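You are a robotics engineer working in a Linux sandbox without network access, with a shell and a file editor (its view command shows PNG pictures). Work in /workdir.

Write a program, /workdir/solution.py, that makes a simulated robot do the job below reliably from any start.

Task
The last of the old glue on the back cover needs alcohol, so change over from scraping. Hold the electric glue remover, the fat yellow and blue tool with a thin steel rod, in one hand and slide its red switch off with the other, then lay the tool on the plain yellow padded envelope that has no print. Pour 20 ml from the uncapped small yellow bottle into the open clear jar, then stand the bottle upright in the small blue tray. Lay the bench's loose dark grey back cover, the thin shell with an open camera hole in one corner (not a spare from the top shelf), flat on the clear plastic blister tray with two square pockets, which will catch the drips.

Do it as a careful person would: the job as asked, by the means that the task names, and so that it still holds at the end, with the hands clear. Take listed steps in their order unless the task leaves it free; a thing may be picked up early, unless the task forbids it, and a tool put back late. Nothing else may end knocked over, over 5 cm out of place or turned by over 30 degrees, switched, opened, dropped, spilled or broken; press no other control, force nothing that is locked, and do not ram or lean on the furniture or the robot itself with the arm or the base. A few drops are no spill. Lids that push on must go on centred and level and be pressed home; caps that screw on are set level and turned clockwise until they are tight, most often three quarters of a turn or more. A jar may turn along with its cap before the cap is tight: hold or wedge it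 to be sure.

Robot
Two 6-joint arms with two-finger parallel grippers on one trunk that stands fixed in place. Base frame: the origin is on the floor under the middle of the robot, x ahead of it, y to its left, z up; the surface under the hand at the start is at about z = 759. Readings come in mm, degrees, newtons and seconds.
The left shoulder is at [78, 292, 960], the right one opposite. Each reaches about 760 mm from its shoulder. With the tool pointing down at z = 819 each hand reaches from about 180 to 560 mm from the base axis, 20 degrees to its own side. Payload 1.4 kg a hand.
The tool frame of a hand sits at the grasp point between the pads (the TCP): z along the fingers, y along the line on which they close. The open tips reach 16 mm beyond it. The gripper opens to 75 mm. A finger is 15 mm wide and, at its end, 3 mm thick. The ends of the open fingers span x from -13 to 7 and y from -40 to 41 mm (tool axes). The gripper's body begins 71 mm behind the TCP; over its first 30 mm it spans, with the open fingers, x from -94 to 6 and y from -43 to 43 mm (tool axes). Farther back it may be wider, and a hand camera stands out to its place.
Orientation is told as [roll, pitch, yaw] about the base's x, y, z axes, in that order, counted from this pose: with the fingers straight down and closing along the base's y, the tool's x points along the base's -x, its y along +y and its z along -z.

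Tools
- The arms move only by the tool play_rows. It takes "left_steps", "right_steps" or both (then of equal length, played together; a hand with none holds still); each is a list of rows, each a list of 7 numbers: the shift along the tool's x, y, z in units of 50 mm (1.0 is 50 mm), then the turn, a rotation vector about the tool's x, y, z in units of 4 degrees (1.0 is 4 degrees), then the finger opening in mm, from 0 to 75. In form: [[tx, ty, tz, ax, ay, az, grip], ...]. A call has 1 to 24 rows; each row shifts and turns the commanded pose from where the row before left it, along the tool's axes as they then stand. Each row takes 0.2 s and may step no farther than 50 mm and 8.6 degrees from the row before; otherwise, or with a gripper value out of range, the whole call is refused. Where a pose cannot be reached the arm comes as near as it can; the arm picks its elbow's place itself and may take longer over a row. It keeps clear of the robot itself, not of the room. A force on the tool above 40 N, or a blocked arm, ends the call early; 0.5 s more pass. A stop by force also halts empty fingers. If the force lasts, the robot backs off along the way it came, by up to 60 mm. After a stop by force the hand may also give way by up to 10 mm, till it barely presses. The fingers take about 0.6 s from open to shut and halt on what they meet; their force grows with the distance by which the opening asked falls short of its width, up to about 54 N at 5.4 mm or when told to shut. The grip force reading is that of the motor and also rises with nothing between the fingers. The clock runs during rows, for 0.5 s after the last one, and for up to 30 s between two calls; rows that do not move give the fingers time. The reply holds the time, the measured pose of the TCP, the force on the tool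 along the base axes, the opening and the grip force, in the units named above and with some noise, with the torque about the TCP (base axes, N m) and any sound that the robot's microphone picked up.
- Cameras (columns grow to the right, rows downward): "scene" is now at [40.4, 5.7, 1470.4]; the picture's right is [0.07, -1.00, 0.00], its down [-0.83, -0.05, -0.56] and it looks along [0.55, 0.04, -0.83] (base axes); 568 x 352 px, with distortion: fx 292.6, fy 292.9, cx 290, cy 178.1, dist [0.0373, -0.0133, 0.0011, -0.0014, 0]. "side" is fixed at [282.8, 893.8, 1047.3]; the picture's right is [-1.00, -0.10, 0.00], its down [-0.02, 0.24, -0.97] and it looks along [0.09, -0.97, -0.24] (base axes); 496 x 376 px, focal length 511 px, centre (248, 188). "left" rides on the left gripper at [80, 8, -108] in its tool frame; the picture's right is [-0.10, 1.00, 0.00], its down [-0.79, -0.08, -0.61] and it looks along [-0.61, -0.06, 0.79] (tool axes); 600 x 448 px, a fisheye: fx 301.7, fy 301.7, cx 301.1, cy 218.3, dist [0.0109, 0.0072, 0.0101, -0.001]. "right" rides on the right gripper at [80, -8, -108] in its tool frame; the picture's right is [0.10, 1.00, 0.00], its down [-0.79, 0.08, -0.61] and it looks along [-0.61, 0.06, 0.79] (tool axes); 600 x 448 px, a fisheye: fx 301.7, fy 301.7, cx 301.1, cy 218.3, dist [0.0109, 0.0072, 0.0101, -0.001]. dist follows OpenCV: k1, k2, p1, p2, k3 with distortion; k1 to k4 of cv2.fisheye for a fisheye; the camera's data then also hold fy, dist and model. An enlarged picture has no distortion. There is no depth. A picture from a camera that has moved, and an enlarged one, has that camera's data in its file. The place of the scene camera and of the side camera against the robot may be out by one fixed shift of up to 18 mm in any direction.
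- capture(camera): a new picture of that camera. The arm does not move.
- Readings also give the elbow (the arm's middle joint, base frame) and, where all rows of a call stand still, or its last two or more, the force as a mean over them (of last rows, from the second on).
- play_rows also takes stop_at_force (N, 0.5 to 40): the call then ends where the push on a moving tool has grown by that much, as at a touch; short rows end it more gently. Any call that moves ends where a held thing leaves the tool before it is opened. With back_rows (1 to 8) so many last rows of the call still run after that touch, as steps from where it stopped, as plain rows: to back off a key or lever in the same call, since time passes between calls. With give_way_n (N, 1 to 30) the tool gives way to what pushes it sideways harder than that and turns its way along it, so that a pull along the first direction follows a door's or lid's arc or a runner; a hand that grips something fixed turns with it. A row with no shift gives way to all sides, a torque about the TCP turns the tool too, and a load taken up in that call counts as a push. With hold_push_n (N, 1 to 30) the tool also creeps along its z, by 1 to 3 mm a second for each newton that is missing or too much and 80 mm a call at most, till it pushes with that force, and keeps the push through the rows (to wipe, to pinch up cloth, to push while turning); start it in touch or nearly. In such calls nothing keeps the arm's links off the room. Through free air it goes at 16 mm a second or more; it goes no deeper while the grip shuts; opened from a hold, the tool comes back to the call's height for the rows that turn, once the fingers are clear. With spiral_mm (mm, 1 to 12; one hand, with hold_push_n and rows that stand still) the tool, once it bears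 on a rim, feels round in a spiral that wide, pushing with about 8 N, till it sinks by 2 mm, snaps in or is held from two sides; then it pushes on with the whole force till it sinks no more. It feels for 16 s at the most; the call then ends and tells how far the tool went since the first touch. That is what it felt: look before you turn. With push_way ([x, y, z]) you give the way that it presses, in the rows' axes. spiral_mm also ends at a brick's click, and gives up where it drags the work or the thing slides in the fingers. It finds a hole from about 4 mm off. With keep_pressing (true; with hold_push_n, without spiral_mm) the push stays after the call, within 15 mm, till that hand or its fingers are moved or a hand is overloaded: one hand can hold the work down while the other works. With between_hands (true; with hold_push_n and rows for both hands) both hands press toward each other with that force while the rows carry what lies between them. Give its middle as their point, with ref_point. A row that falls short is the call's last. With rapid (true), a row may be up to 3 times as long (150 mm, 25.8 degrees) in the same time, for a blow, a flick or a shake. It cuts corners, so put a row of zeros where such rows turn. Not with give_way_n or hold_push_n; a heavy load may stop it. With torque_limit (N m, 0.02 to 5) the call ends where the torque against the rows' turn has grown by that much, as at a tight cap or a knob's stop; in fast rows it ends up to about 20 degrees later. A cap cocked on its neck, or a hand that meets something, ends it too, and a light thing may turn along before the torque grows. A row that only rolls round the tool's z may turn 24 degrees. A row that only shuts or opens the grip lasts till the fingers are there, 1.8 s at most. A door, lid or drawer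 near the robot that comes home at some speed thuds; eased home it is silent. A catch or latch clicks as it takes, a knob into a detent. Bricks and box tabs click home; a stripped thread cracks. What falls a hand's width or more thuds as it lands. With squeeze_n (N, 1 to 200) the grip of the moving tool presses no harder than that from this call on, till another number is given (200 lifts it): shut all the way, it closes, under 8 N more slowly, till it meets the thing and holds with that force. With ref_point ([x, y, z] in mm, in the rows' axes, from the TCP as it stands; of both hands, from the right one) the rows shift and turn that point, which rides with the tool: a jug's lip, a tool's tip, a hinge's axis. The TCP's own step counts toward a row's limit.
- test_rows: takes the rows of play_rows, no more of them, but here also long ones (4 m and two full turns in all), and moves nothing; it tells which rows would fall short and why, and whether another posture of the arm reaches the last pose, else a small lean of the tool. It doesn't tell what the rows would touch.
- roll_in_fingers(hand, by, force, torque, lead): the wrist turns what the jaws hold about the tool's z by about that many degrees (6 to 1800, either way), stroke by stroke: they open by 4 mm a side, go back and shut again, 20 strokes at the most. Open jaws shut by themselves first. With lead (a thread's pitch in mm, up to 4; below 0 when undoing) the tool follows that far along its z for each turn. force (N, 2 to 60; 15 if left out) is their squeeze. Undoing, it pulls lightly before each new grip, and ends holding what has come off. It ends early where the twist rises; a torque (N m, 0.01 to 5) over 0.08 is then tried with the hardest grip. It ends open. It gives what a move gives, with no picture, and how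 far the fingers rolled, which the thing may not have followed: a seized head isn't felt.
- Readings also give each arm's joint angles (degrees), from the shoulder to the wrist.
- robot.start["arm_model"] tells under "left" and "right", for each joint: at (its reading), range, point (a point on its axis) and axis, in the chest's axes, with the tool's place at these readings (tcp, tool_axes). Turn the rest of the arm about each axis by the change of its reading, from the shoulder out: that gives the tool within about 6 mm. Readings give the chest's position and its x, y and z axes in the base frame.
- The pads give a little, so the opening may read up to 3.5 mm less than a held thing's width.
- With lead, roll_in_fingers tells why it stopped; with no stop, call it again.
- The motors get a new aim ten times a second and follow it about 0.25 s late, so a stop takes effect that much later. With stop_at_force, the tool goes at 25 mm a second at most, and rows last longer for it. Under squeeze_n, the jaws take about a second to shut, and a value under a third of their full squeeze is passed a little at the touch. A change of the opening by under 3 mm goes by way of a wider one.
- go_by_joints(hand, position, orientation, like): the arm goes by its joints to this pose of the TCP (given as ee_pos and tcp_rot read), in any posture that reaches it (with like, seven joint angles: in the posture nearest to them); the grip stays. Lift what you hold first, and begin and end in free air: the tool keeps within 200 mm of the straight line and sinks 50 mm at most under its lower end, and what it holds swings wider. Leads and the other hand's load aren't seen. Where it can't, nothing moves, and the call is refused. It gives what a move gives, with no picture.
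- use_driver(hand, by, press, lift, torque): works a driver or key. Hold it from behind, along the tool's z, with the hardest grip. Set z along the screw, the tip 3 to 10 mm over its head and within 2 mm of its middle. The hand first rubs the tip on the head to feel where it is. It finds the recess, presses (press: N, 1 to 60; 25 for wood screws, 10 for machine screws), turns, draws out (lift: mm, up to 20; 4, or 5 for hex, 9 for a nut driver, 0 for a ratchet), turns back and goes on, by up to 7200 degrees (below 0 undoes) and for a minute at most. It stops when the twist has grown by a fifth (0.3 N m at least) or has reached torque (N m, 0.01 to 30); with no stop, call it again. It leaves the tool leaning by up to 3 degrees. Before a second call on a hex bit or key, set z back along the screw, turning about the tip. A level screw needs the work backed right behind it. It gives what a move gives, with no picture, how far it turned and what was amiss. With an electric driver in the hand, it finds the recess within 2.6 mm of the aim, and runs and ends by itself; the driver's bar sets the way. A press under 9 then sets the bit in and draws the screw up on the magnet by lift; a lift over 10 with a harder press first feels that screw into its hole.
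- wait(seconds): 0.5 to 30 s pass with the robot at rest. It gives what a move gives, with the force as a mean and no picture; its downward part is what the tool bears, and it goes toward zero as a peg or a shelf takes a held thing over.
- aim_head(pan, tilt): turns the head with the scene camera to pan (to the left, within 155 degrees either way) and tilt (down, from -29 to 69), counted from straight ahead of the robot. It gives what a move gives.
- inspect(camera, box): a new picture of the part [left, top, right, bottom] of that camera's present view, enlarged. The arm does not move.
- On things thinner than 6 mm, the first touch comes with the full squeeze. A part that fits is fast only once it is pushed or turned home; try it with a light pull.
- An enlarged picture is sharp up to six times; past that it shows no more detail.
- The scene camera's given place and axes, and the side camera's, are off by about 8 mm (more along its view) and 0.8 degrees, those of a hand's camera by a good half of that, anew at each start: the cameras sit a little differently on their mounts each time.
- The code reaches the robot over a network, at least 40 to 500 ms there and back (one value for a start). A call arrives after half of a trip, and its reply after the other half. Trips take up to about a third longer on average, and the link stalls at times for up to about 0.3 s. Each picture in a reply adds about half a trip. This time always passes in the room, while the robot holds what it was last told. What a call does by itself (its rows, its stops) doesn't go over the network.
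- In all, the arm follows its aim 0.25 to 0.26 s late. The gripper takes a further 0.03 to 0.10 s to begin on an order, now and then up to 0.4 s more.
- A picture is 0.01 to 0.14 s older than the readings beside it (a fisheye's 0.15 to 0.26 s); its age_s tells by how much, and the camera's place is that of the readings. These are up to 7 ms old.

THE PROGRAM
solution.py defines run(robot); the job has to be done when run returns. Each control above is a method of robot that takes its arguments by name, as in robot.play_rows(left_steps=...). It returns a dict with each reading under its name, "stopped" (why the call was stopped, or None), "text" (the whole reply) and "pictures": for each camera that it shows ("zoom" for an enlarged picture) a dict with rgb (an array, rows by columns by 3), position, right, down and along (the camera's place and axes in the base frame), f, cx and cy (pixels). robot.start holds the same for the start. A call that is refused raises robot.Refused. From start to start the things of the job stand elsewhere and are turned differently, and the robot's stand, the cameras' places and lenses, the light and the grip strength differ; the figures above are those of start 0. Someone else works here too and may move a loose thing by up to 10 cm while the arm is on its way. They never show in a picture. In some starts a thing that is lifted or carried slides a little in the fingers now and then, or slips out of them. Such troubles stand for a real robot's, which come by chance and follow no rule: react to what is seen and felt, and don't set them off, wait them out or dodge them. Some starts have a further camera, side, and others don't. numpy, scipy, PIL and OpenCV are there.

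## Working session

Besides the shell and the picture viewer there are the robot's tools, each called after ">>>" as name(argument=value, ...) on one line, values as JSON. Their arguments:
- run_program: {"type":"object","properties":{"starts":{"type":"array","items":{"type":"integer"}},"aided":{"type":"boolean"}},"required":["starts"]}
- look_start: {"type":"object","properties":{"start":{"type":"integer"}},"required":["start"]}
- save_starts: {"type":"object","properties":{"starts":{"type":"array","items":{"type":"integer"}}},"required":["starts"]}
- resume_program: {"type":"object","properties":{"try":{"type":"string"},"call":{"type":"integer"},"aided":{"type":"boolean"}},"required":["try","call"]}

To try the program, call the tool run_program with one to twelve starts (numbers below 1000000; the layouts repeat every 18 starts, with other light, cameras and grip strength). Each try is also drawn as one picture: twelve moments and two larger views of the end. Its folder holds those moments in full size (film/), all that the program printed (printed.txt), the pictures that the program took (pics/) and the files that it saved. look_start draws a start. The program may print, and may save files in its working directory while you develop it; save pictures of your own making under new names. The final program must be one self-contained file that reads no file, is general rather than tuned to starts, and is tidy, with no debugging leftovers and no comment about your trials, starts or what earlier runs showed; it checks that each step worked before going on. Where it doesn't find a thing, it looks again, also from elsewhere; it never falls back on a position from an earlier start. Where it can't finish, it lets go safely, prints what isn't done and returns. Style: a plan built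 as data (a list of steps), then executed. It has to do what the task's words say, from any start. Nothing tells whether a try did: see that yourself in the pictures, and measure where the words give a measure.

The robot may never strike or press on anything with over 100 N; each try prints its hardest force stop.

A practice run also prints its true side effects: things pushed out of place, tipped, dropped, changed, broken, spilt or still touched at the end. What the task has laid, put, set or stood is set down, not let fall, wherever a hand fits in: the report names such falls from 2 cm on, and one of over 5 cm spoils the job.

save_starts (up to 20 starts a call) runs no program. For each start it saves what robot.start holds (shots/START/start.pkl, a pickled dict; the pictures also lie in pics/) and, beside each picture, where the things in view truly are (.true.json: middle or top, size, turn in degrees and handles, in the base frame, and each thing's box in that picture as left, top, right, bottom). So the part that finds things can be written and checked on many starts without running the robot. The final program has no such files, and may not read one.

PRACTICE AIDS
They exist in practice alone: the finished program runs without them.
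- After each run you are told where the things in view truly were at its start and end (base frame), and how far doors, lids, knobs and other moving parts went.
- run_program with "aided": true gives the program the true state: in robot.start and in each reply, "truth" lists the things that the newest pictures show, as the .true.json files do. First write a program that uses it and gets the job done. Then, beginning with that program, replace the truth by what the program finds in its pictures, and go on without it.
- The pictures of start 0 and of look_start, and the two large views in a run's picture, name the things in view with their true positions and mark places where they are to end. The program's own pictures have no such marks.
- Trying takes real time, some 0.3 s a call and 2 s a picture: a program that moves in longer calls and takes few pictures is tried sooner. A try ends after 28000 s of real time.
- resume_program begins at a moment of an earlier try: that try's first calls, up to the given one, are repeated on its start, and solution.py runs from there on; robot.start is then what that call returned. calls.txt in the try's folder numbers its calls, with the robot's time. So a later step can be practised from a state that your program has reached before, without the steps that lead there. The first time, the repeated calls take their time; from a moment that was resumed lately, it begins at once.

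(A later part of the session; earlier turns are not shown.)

View /tmp/m.png

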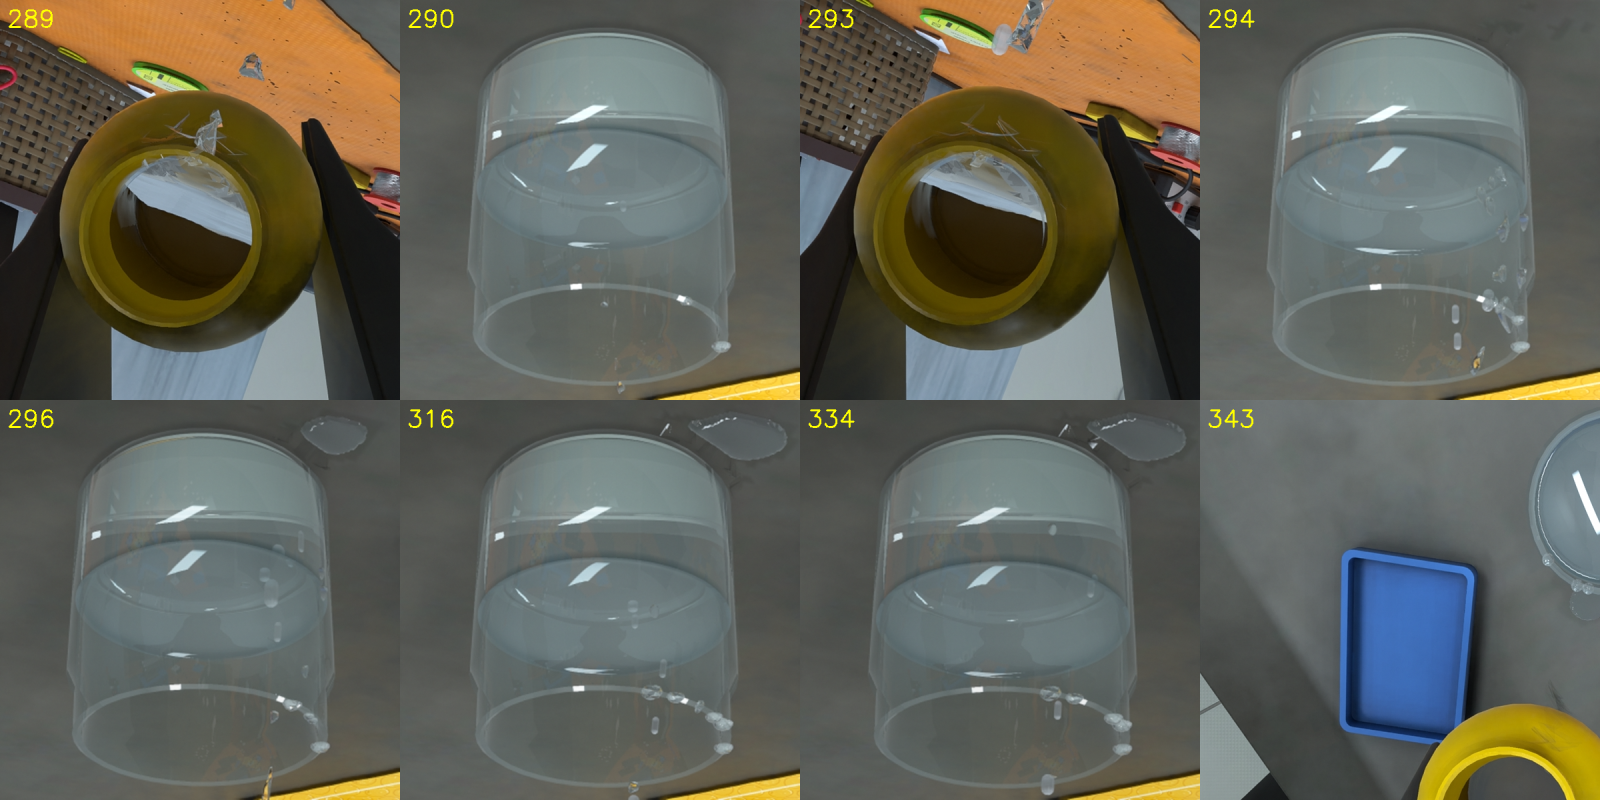

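```bash
cd /workdir/dev; ls; wc -l a_geom.py b_arm.py c_vision.py d_shapes.py e_job.py f_plan.py dbg.py; cat e_job.py
```

```text
a_geom.py
b_arm.py
c_vision.py
d_shapes.py
dbg.py
ds.py
e_job.py
ed.py
f_plan.py
f_test.py
fitbox.py
lib0.py
mk.sh
mont.py
old
p1.py
p2.py
p3.py
sim.py
simall.sh
sm.py
t.py
t10.py
t11.py
t12.py
t13.py
t14.py
t15.py
t16.py
t17.py
t18.py
t19.py
t2.py
t20.py
t21.py
t22.py
t23.py
t24.py
t25.py
t26.py
t3.py
t4.py
t5.py
t6.py
t7.py
t8.py
t9.py
v.py
vt.py
   73 a_geom.py
  161 b_arm.py
  288 c_vision.py
   67 d_shapes.py
  553 e_job.py
   51 f_plan.py
   80 dbg.py
 1273 total


# ---------------------------------------------------------------- how each thing is handled

ROUND = [turn(z=yaw) for yaw in range(0, 360, 10)]
OBSTACLES = ("jar", "bottle", "tray", "cap", "tool")
Handling = namedtuple("Handling", "grips opening width near")
HANDLING = {    # the TCP's poses in the thing's frame, best first; opening before and in the grip; height of last look
    "tool": Handling([shift(-28, 0, 20) @ downward(0, lean) for lean in (35, 40, 30, 45, 25, 20)], 60, 35, 28),
    "bottle": Handling([shift(z=53) @ downward(0, -33)], 75, 35, 35),
    "cover": Handling([shift(17, 51) @ downward(yaw, lean) @ shift(z=-16) for lean in (0, 12, -12, 24, -24)
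                       for yaw in (90, -90)], 58, 38, 22),
}
Support = namedtuple("Support", "rests leeway")
SUPPORTS = {    # the poses in which a thing may lie on it, best first; how far off the middle (x, y) and how high
    "envelope": Support([turn(z=way + skew) @ shift(-12, 0, 3) for skew in (0, 15, -15) for way in (90, -90)],
                        (25, 50, 25)),
    "tray": Support([shift(z=2) @ pose for pose in ROUND], (23, 11, 7)),
    "blister": Support([turn(z=way) @ shift(z=4) for way in (0, 180)], (16, 20, 25)),
}
SWITCH_FRONT, SWITCH_BACK, SWITCH_TRAVEL = 4.0, -4.0, 6.0       # along the glue remover, while it is on
POURS = [(way, spin) for spin in (40, -40, 25, -25, 0) for way in range(0, 360, 15)]
POUR_TILTS = (0, 45, 70, 95)


def pouring(way, spin, tilt):
    """The bottle's pose in the jar's frame, tilted with its lip over the opening."""
    lip = SHAPES["jar"].height + np.interp(tilt, (0, 30, 45, 60, 85), (125, 100, 72, 48, 30))
    return turn(z=way) @ shift(-5, 0, lip) @ turn(y=tilt) @ shift(-9, 0, -95) @ turn(z=180 + spin)


def halfway(vantage, goal):
    """A pose on the way down from the vantage to the goal."""
    return shift(*0.55 * (place(vantage) - place(goal))[:2], 68) @ goal


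def gaps_between(first, second):
    """For each pose of the first set of spheres, the least gap to any pose of the second."""
    (centres, radii), (others, sizes) = first, second
    gaps = cdist(centres.reshape(-1, 3), others.reshape(-1, 3)) - np.tile(sizes, len(others))
    return (gaps.min(1).reshape(len(centres), -1) - radii).min(1)


# ---------------------------------------------------------------- moving and looking

class Bench:
    """Knows where the things are, finds them, and moves the hands among them."""

    def __init__(self, robot):
        self.link = Link(robot)
        self.arms = [Arm(self.link, name) for name in ("left", "right")]
        self.cameras = {arm: Camera(self.link, arm.name, robot.start["pictures"][arm.name], arm) for arm in self.arms}
        self.scene = None
        self.things, self.shapes = {}, dict(SHAPES)     # by name: its pose, and what it looks like at present
        self.missing, self.fallen = set(), set()        # names of what was searched for in vain, or left the hand
        self.held = self.hand = self.seat = None        # what is held, by which arm, and its pose in the tool frame

    def other(self, arm):
        return self.arms[arm is self.arms[0]]

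    def load(self, arm):
        """What the arm holds, as rows of x, y, z, radius in the tool frame."""
        points = carry(self.seat, SHAPES[self.held].bulk) if arm is self.hand else np.zeros((0, 3))
        return np.c_[points, np.zeros(len(points))]

    def gaps(self, name, spheres):
        """For each pose of the spheres, the least gap to the thing."""
        (centres, radii), foot = spheres, place(self.things[name])
        out = norm(centres[..., :2] - foot[:2], axis=-1) - self.shapes[name].radius
        up = centres[..., 2] - foot[2] - self.shapes[name].height
        return (np.where((out > 0) & (up > 0), np.hypot(out, up), np.maximum(out, up)) - radii).min(1)

    def room(self, spheres, spare=None):
        """For each pose of the spheres, the least gap to the things or the robot's platform."""
        centres, radii = spheres
        platform = (np.maximum(centres[..., 0] - 150, centres[..., 2] - 900) - radii)[:, radii < 50].min(1)
        names = set(OBSTACLES) & set(self.things) - {spare, self.held}
        return np.min([platform] + [self.gaps(name, spheres) for name in names], 0)

    def ease(self, arm, ways, spare=None):
        """For each way (a row of poses): 1 if it is well within reach and clear of things, below 0 if it is not."""
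        poses = np.reshape(ways, (-1, 4, 4))
        ease = np.minimum(arm.slack(poses) / 12, self.room(arm.spheres(poses, self.load(arm)), spare) / 30)
        return ease.reshape(len(ways), -1).min(1).clip(max=1)

    def choose(self, arm, goals, spare=None):
        """The index of the best goal that can be come down to; of many, one that leaves the wrist near its middle."""
        ease = self.ease(arm, [[goal, shift(z=60) @ goal] for goal in goals], spare)
        if ease.max() < -0.2:
            raise Trouble("there is no clear way within reach")
        cost = abs(arm.joints(np.array(goals))[:, 3:]).max(1) if len(goals) > 12 else 20 * np.arange(len(goals))
        return (ease - cost / 1000).argmax()

    def travel(self, arm, goal):
        """Go up, across above the things, and down to the goal."""
        own, other = np.vstack([hand_spheres(arm.opening, arm.side), self.load(arm)]), self.other(arm)
        step, routes = 25 if arm is self.hand else 40, []
        for height in (130, 170, 210, 90, 0) if norm(place(goal) - place(arm.aim)) > 90 else (0, 130):
            tops = [shift(z=max(0, TABLE + height - (carry(pose, own[:, :3])[:, 2] - own[:, 3]).min())) @ pose
                    for pose in (arm.aim, goal)]
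            stops = [arm.aim] + [top for top, end in zip(tops, (arm.aim, goal)) if not np.allclose(top, end)] + [goal]
            route = [pose for start, end in zip(stops, stops[1:]) for pose in arm.arc(start, end, step)]
            spheres = arm.spheres(np.array(route), self.load(arm))
            beside = gaps_between(spheres, other.spheres(other.pose[None], self.load(other)))
            routes.append((min(self.room(spheres).min(), beside.min() - 10, 30), route))
        if not arm.follow(max(routes, key=lambda item: item[0])[1]):
            raise Trouble(f"the {arm.name} arm was stopped on its way")

    def park(self, *arms):
        for arm in arms:
            goal = shift(260, 470 * arm.side, 985) @ downward(10 * arm.side)
            if norm(place(goal) - place(arm.aim)) > 20:
                self.travel(arm, goal)

    def blockers(self, arm, load=True):
        """What hides a part of the hand camera's picture, as groups of points in the tool frame."""
        fingers = hand_spheres(arm.width, arm.side)[:4 * len(FINGER), :3]
        groups = [fingers[fingers[:, 1] * s > 0] for s in (-1, 1)]
        groups.append(np.array([(x, y, -70) for x in (6, -94) for y in (-43, 43)], float))
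        return groups + ([carry(self.seat, SHAPES[self.held].points)] if load and arm is self.hand else [])

    def view(self, arm, points, margin, load=True):
        view = self.cameras[arm].view(points, margin)
        for group in self.blockers(arm, load):
            view.hide(carry(arm.pose, group))
        return view

    def outline(self, name):
        return carry(self.things[name], self.shapes[name].points)

    def prepare(self):
        """Move the hands out of the picture, find where their cameras sit by the fingers, and find the things."""
        self.park(*self.arms)
        for arm, camera in self.cameras.items():
            shape, view = fingertips(arm.width), camera.view(carry(arm.pose, area(130, 130, 0)))
            seen = shape.fit(view, arm.pose, (4, 4, 4, 0.4, 0.4, 0.4))
            if shape.merit(view, seen) > 0.75:
                camera.seat = inv(seen) @ camera.pose
        self.link.call("aim_head", pan=0, tilt=58)
        self.scene = Camera(self.link, "scene", self.link.call("capture", camera="scene")["pictures"]["scene"])
        self.scene.view(area(200, 700, TABLE, 380))
        self.survey(list(SHAPES))

    def match(self, name, view, *search):
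        """The thing's best pose in the view, its merit and its shape; a fallen glue remover may lie any way up."""
        shapes = TOOL_SHAPES.values() if name == "tool" and name in self.fallen else [self.shapes[name]]
        return max(((*shape.find(view, *search, floor=TABLE), shape) for shape in shapes), key=lambda item: item[1])

    def survey(self, names):
        """Look for the things on the whole bench with the scene camera."""
        view = stitched([self.scene.view(area(330, 390, TABLE, x, y)) for x in (310, 620) for y in (-340, 20, 380)])
        for name in SHAPES:
            if name in names:
                pose, merit, shape = self.match(name, view, shift(450, 30, TABLE), (320, 500), 180, (0,))
                if merit > 0.5:
                    self.things[name], self.shapes[name] = view.at_height(pose, TABLE), shape
            if name in ("envelope", "tool") and name in self.things and name != self.held:
                view.hide(self.outline(name))

    def sweep(self, name):
        """Look for the thing on the whole bench with the cameras of the free hands."""
        for arm in (arm for arm in self.arms if arm is not self.hand):
            self.park(self.other(arm))
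            for x, y in ((330, 330), (480, 330), (480, 80), (330, 80)):
                self.travel(arm, shift(x, y * arm.side, 990) @ downward(0, -15))
                self.things[name] = shift(x, y * arm.side, TABLE)
                if self.spot(arm, name, 170, least=0.75):
                    return self.park(arm)
                del self.things[name]
        self.missing.add(name)

    def need(self, *names):
        """Search for those of the things whose place is not known."""
        for name in names:
            if name not in self.things and name not in self.missing:
                self.park(*self.arms)
                self.survey([name])
                if name not in self.things:
                    self.sweep(name)
            if name not in self.things:
                raise Trouble(f"the {name} is not to be seen")

    def spot(self, arm, name, reach, swing=180, least=0.65, behind=None):
        """Look for the thing from where the hand is, and note where it stands.

        A thing that is partly behind another one does not show its height and tilt well, so these are kept.
        """
        view = self.view(arm, self.outline(name), reach)
        if behind not in (None, self.held):
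            view.hide(self.outline(behind))
        pose, merit, shape = self.match(name, view, self.things[name], reach, swing)
        if merit < least or pose[2, 2] < 0.95 or abs(pose[2, 3] - TABLE) > 45:
            return False
        if behind:
            pose = view.at_height(pose, self.things[name][2, 3])
        elif merit > 0.75 and name not in self.fallen:
            pose = arm.level_by(pose)
        self.things[name], self.shapes[name] = upright(pose), shape
        return True

    def vantages(self, arm, name, goal):
        """Poses above the goal from which the hand's camera sees the whole thing at a slant, best first."""
        back, aside, camera = unit(goal[:3, 0] * [1, 1, 0]), goal[:3, 1], self.cameras[arm]
        poses = np.array([shift(*x * back + y * aside + [0, 0, up]) @ goal @ turn(y=nod)
                          for up in (90, 130) for nod in (0, -20, 20) for x in (0, 50, -50, 100)
                          for y in (0, 60, -60, 110, -110, 160, -160)])
        seen = camera.share_seen(poses, self.outline(name), self.blockers(arm)).clip(max=0.92)
        slant = norm(unit(place(poses @ camera.seat) - place(self.things[name]))[:, :2], axis=1).clip(max=0.35)
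        lowest = arm.spheres(poses, self.load(arm))[0][..., 2].min(1)
        far = norm(place(poses) - place(goal), axis=1) + 200 * norm(poses[:, :3, 2] - goal[:3, 2], axis=1)
        ways_down = [[halfway(pose, goal)] for pose in poses]
        ease = np.minimum(self.ease(arm, poses[:, None]), self.ease(arm, ways_down, name)).clip(max=0.7)
        score = 3 * seen + 1.5 * slant + 2 * ease + ramp(lowest - TABLE, 0, 110) - far / 600
        return poses[np.argsort(-score)]

    def look(self, arm, name, goal):
        """Find the thing with the hand's camera: nearby, farther around, then from elsewhere."""
        vantages = self.vantages(arm, name, goal)
        elsewhere = vantages[norm(place(vantages) - place(vantages[0]), axis=1) > 70]
        for vantage in (vantages[0], elsewhere[0]):
            self.travel(arm, vantage)
            if self.spot(arm, name, 45) or self.spot(arm, name, 130):
                return
        del self.things[name]
        raise Trouble(f"the {name} is not where it was seen")

    def check_hold(self):
        """Measure how the held thing sits in the fingers; raises where it has left them."""
        arm, name, shape = self.hand, self.held, SHAPES[self.held]
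        guess = arm.pose @ self.seat
        if abs(arm.width - HANDLING[name].width) > 12:
            self.things[name] = put(upright(guess), [*place(guess)[:2], TABLE])
            self.held = self.hand = None
            self.fallen.add(name)
            arm.grip(75)
            raise Trouble(f"the {name} is not in the hand")
        view = self.view(arm, carry(guess, shape.points), 15, load=False)
        pose = shape.fit(view, guess, (4, 4, 4, 5, 5, 5))
        merit = shape.merit(view, pose)
        if merit < 0.75:
            pose, merit = max((pose, merit), shape.find(view, guess, 25, 20), key=lambda item: item[1])
        if merit > 0.6:
            self.seat = inv(arm.pose) @ pose


class Gauge:
    """Reads the level in the jar from the side, through the camera of a hand at rest."""
    shape, arc = jar_shape(front_arc(28.05, 3)), dotted(front_arc(JAR_RADIUS, 0))

    def __init__(self, camera, jar):
        eye = place(inv(jar) @ camera.pose)
        self.camera, self.jar = camera, jar @ turn(z=np.degrees(np.arctan2(eye[1], eye[0])))
        self.level, self.sharpness = FIRST_LEVEL, 1.0

    def track(self, view):
        """Follow the jar as the hand creeps; its double wall allows near misses, so start afresh when in doubt."""
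        jar, ray = self.shape.fit(view, self.jar, (1, 1, 1, 0.2, 0.2, 0.1), 1.0), place(self.jar) - place(view.pose)
        if self.shape.sharpness(view, jar) < 0.85 * self.sharpness:
            starts = [shift(*ray * depth) @ self.jar @ shift(0, y, z)
                      for depth in (-0.04, 0, 0.04) for y in (-1, 1) for z in (-2, 0, 2)]
< truncated lines 319-332 >
... jar)) > 0.3:
                top = (strength - 0.85 * strength.max()).clip(min=0) * (abs(heights - heights[strength.argmax()]) < 0.7)
                self.jar, self.level = jar, top @ heights / top.sum()
                return np.pi * JAR_RADIUS ** 2 * self.level / 1000
        raise Trouble("the level in the jar cannot be read")


# ---------------------------------------------------------------- the steps

class Job(Bench):
    def __init__(self, robot):
        super().__init__(robot)
        self.first_volume = None        # in the jar before any pouring

    def stances(self, name):
        """The poses that the thing may be taken to have: a round one has many."""
        return [self.things[name] @ pose for pose in (ROUND[:1] if SHAPES[name].turns else ROUND)]

    def like(self, name, expected):
        """The thing's pose; if it is round, turned as expected."""
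        return self.things[name] if SHAPES[name].turns else put(expected, place(self.things[name]))

    def best_grip(self, name, target):
        """The arm and grip with which the thing can best be both taken and brought where it is needed."""
        uses = [[[shift(z=up) @ pose for up in (0, 60)] for pose in poses]
                for poses in (self.stances(name), [self.things[target] @ rest for rest in SUPPORTS[target].rests])]
        if name == "bottle":
            uses.append([[self.things["jar"] @ pouring(*pour, tilt) for tilt in POUR_TILTS] for pour in POURS])
        options = [(arm, grip) for grip in HANDLING[name].grips for arm in self.arms]
        ease = [min(self.ease(arm, np.array(ways) @ grip, name).max() for ways in uses) - index / 100
                for index, (arm, grip) in enumerate(options)]
        return options[int(np.argmax(ease))]

    def take(self, name, target):
        """Pick the thing up so that it can later be set down on the target."""
        self.need(name, target, *["jar"] * (name == "bottle"))
        handling = HANDLING[name]
        for _ in range(6):
            arm, grip = self.best_grip(name, target)
            self.park(self.other(arm))
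            arm.opening, stances = handling.opening, self.stances(name)
            expected = stances[self.choose(arm, [stance @ grip for stance in stances], name)]
            self.look(arm, name, expected @ grip)
            found = inv(expected) @ self.like(name, expected)
            if self.shapes[name] is not SHAPES[name]:
                self.roll_back(arm, grip)
            elif norm(place(found)) < 45 and abs(heading(found)) < 20:
                break
        else:
            raise Trouble(f"the {name} does not lie ready to be taken")
        for up, reach in ((70, 25), (handling.near, 12)):
            arm.settle(shift(z=up) @ self.like(name, expected) @ grip, 2.5, 25)
            if not self.spot(arm, name, reach, 10):
                raise Trouble(f"the {name} is no longer where it was seen")
        stance = self.like(name, expected)
        arm.settle(shift(z=handling.near - 6) @ stance @ grip)
        if name == "cover":
            arm.lower(stance @ grip)
        elif not arm.settle(stance @ grip, 1.5, 8):
            arm.move(shift(z=70) @ arm.aim)
            raise Trouble(f"the fingers did not get round the {name}")
        self.held, self.hand, self.seat = name, arm, inv(arm.pose) @ stance
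        self.fallen.discard(name)
        arm.grip(0)
        for up, step in ((25, 6), (50, 15)):
            arm.move(shift(z=up) @ arm.aim, step)
            self.check_hold()

    def roll_back(self, arm, grip):
        """Nudge the glue remover, which lies on its side, with the shut fingers so that its switch comes up."""
        def tip(y, z):
            return self.things["tool"] @ put(grip, (-20, y, z)) @ shift(z=-16)
        arm.settle(tip(0, 80), 3, 25)
        self.spot(arm, "tool", 20, 10)
        way = np.sign(next(roll for roll, shape in TOOL_SHAPES.items() if shape is self.shapes["tool"]))
        arm.grip(0)
        for y, z in ((-31, 50), (-31, 22), (4, 22), (-6, 70)):
            arm.settle(tip(way * y, z), 2, 6)
        self.things["tool"] = self.things["tool"] @ shift(y=20 * way)

    def lay(self, name, target):
        """Set the held thing down on the target, let go, and see that it lies there."""
        self.need(target)
        arm, support = self.hand, SUPPORTS[target]

        def goals():
            return [self.things[target] @ rest @ inv(self.seat) for rest in support.rests]
        for _ in range(3):
            expected = goals()[self.choose(arm, goals(), target)]
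            self.look(arm, target, expected)
            index = np.argmin([norm(turning(inv(expected) @ goal)) for goal in goals()])
            if norm(place(goals()[index]) - place(expected)) < 50:
                break
        for aside in (True, False):
            self.travel(arm, halfway(arm.pose, goals()[index]) if aside else shift(z=48) @ goals()[index])
            self.check_hold()
            self.spot(arm, target, 20, 10, 0.55, behind=name)
        arm.settle(shift(z=38) @ goals()[index], 2)
        if not -DEEPEST < arm.lower(goals()[index]) < support.leeway[2]:
            arm.move(shift(z=60) @ arm.aim)
            raise Trouble(f"the {name} did not come to rest on the {target}")
        self.let_go()
        if not self.spot(arm, name, 25, 20):
            self.look(arm, name, shift(z=-60) @ arm.aim)
        self.things[target][2, 3] = self.things[name][2, 3] - support.rests[0][2, 3]
        self.spot(arm, target, 30, 10, 0.6, behind=name) or self.spot(arm, target, 120, behind=name)
        if (abs(place(inv(self.things[target]) @ self.things[name])[:2]) > support.leeway[:2]).any():
            raise Trouble(f"the {name} does not lie well on the {target}")

    def let_go(self):
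        arm, name = self.hand, self.held
        self.things[name] = upright(arm.pose @ self.seat)
        self.held = self.hand = None
        arm.grip(min(arm.width + 8, 75))
        arm.grip(HANDLING[name].opening)
        arm.move(shift(z=30) @ arm.aim, 8)
        arm.move(shift(z=55) @ arm.aim)

    def meeting(self, holder, pusher):
        """Where to hold the glue remover, and the pusher's pose in its frame with the tip at the switch."""
        lean = np.clip(85 - np.degrees(np.arccos(-self.seat[2, 2])), 45, 62)
        pushes = [shift(SWITCH_FRONT, 0, 25) @ turn(y=lean) @ downward(yaw) @ shift(3, 0, -16) for yaw in (90, -90)]
        options = [(shift(x, y, z) @ turn(z=yaw), push) for z in (910, 940) for x in (400, 360, 440)
                   for y in (0, 60, -60) for yaw in range(-120, 121, 15) for push in pushes]
        holding = self.ease(holder, [[spot @ inv(self.seat)] for spot, _ in options])
        pushing = self.ease(pusher, [[spot @ shift(x, 0, z) @ push for x, z in ((-15, 0), (60, 60))]
                                     for spot, push in options])
        return options[np.minimum(holding, pushing).argmax()]

    def see_switch(self, pusher, tool, reach):
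        """The held glue remover's pose as the pusher sees it, and whether its switch is off (None if hidden)."""
        shape = SHAPES["tool"]
        view = self.view(pusher, carry(tool, shape.points), reach)
        tool, merit = shape.find(view, tool, reach, 15)
        if merit < 0.4:
            raise Trouble("the glue remover is not to be seen in the other hand")
        slot = np.arange(-16, 8, 0.2)
        points = np.stack([np.c_[slot, np.full((len(slot), 2), (y, 27.5))] for y in (-1.5, 0, 1.5)])
        red = slot[view.sample(tint(view.rgb, "red"), view.pixels(carry(tool, points))).mean(0) > 0.5]
        return tool, red.min() < SWITCH_BACK - 0.75 * SWITCH_TRAVEL if len(red) > 12 else None

    def switch_off(self):
        """Slide the held glue remover's switch back with the shut fingers of the other hand."""
        holder, pusher = self.hand, self.other(self.hand)
        spot, push = self.meeting(holder, pusher)
        self.travel(holder, spot @ inv(self.seat))
        self.check_hold()
        holder.settle(spot @ inv(self.seat), 3)
        pusher.opening, tool = 0.0, holder.pose @ self.seat
        self.travel(pusher, tool @ shift(70, 0, 70) @ push)
        try:
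            for press in (3, 5, 7, None):
                for x, z, reach in ((40, 40, 40), (20, 20, 15)):
                    pusher.settle(tool @ shift(x, 0, z) @ push, 2.5)
                    tool, off = self.see_switch(pusher, tool, reach)
                if off:
                    return
                if press:
                    self.stroke(pusher, tool, push, press)
            raise Trouble("the switch stays on")
        finally:
            pusher.move(tool @ shift(80, 0, 70) @ push)
            pusher.opening = 75.0
            self.park(pusher)

    def stroke(self, pusher, tool, push, press):
        """Set the fingertip down before the switch, draw it backward until the switch has gone along, lift it off.

        Both arms give way under the push, so the camera tells how far the fingertip has really got.
        """
        pusher.settle(tool @ shift(7, 0, 14) @ push)
        pusher.lower(tool @ shift(x=7) @ push, press)
        for drawn in range(0, 60, 6):
            tool, off = self.see_switch(pusher, tool, 15)
            ahead, astray, _ = place(inv(tool) @ pusher.pose @ shift(z=16)) - place(push @ shift(z=16))
            if off or ahead < -2 * SWITCH_TRAVEL:
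                break
            pusher.move(tool @ shift(-6, np.clip(-0.7 * astray, -4, 4)) @ inv(tool) @ pusher.aim, 2)
        pusher.move(tool @ shift(0.7 * drawn, 0, 16) @ inv(tool) @ pusher.aim, 8)

    def pour_places(self, arm, watcher):
        """The best way to tilt the bottle, and the best pose for the other hand to watch the jar from."""
        jar, eye = self.things["jar"], self.cameras[watcher].seat
        ways = np.array([[jar @ pouring(*pour, tilt) @ inv(self.seat) for tilt in POUR_TILTS] for pour in POURS])
        clear = self.gaps("jar", arm.spheres(ways.reshape(-1, 4, 4), self.load(arm))).reshape(len(ways), -1).min(1)
        merits = np.minimum(self.ease(arm, ways, "jar"), clear / 14) + 0.6 * self.cameras[arm].share_seen(
            ways[:, 2], self.outline("jar"), self.blockers(arm))
        options = []
        for far in (330, 400, 470):
            posts = np.array([jar @ shift(z=30) @ downward(yaw, lean) @ shift(*-place(eye @ shift(z=far)))
                              for lean in (24, 16) for yaw in range(0, 360, 15)])
            posts = posts[np.argsort(-watcher.slack(posts))[:16]]
            sight = np.array([(*place(eye @ shift(z=depth)), 8) for depth in np.arange(150, far - 45, 20)])
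            centres, radii = watcher.spheres(posts, sight)
            ease = np.minimum(watcher.slack(posts) / 8, self.room((centres, radii), "jar") / 20).clip(max=1)
            for index in np.argsort(-merits)[:12]:
                apart = gaps_between((centres, radii), arm.spheres(ways[index], self.load(arm)))
                scores = merits[index] + np.minimum(ease, apart / 50) - far / 2000 - 0.1 * (posts[:, 2, 2] < -0.94)
                options.append((scores.max(), POURS[index], posts[scores.argmax()]))
        return max(options, key=lambda item: item[0])[1:]

    def watch(self, watcher, post):
        """Bring the free hand's camera to the post and set a gauge up on the jar."""
        for up in (0, 25, -20):
            self.travel(watcher, shift(z=up) @ post)
            view = self.view(watcher, np.vstack([self.outline("jar") + [0, 0, z] for z in (-50, 50)]), 80)
            jar, merit = self.shapes["jar"].find(view, self.things["jar"], 130, depths=np.linspace(-0.32, 0.32, 9))
            if merit > 0.6:
                return Gauge(self.cameras[watcher], jar)
        raise Trouble("the jar is not to be seen from the side")

    def pour(self, amount):
        """Pour so many ml from the held bottle into the jar, while the other hand's camera watches the level."""
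        self.need("jar")
        arm, watcher = self.hand, self.other(self.hand)

        def goal(tilt):
            return self.things["jar"] @ pouring(*way, tilt) @ inv(self.seat)
        way, post = self.pour_places(arm, watcher)
        self.look(arm, "jar", shift(z=-60) @ goal(0))
        self.check_hold()
        way, post = self.pour_places(arm, watcher)
        self.travel(arm, shift(z=25) @ goal(25))
        try:
            gauge = self.watch(watcher, post)
            self.check_hold()
            self.meter(gauge, goal, amount)
        finally:
            self.park(watcher)

    def meter(self, gauge, goal, amount):
        """Tilt the bottle little by little until the amount is in the jar; goal gives the hand's pose for a tilt."""
        arm, tilt, marks = self.hand, 25.0, []

        def tilt_by(angle, step):
            nonlocal tilt
            stops = tilt + np.linspace(0, angle, int(abs(angle) / step) + 2)[1:]
            path, tilt = [goal(stop) @ inv(goal(tilt)) @ arm.aim for stop in stops], tilt + angle
            return arm.follow(path)

        def measure():
            """How much is still to be poured, and how fast it flows."""
            marks.append((self.link.reading["t"], tilt, gauge.read()))
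            self.shapes["jar"] = jar_shape(ring(JAR_RADIUS, gauge.level))
            self.first_volume = self.first_volume or marks[0][2]
            (then, _, before), (now, _, volume) = marks[-2:][0], marks[-1]
            return amount + self.first_volume - volume, (volume - before) / max(now - then, 1)

        def advance(left):
            """Tilt on; as long as nothing flows, in wider steps and with the lip brought over the jar afresh."""
            nonlocal tilt
            if any(at > tilt - 11 and volume < marks[-1][2] - 1 for _, at, volume in marks):
                return tilt_by(np.clip(left / 7, 0.5, 1.5), 2)
            if not (self.spot(arm, "jar", 15, least=0.6) or tilt > 60 or self.spot(arm, "jar", 60)):
                raise Trouble("the jar is not to be seen under the bottle")
            tilt += np.interp(tilt, (45, 70), (10, np.clip(left / 7, 0.7, 2.5)))
            arm.settle(goal(tilt), 2.5, 8, 3)
            self.check_hold()
            return True

        try:
            left, rate = measure()
            for _ in range(4):
                while left > 1.2 * rate:
                    if rate > left / 12 + 0.1:
                        self.link.call("wait", seconds=0.5)
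                    elif tilt > 115 or not advance(left):
                        raise Trouble(f"only {amount - left:.0f} ml could be poured")
                    left, rate = measure()
                tilt_by(-14, 6)
                self.link.call("wait", seconds=2)
                left, rate = measure()[0], 0.0
                if left < 1.2:
                    break
                tilt_by(11, 3)
        finally:
            if self.held:
                tilt_by(-tilt, 7)
        if abs(left) > 4:
            print(f"Not done exactly: {amount - left:.0f} ml were poured instead of {amount}")
```

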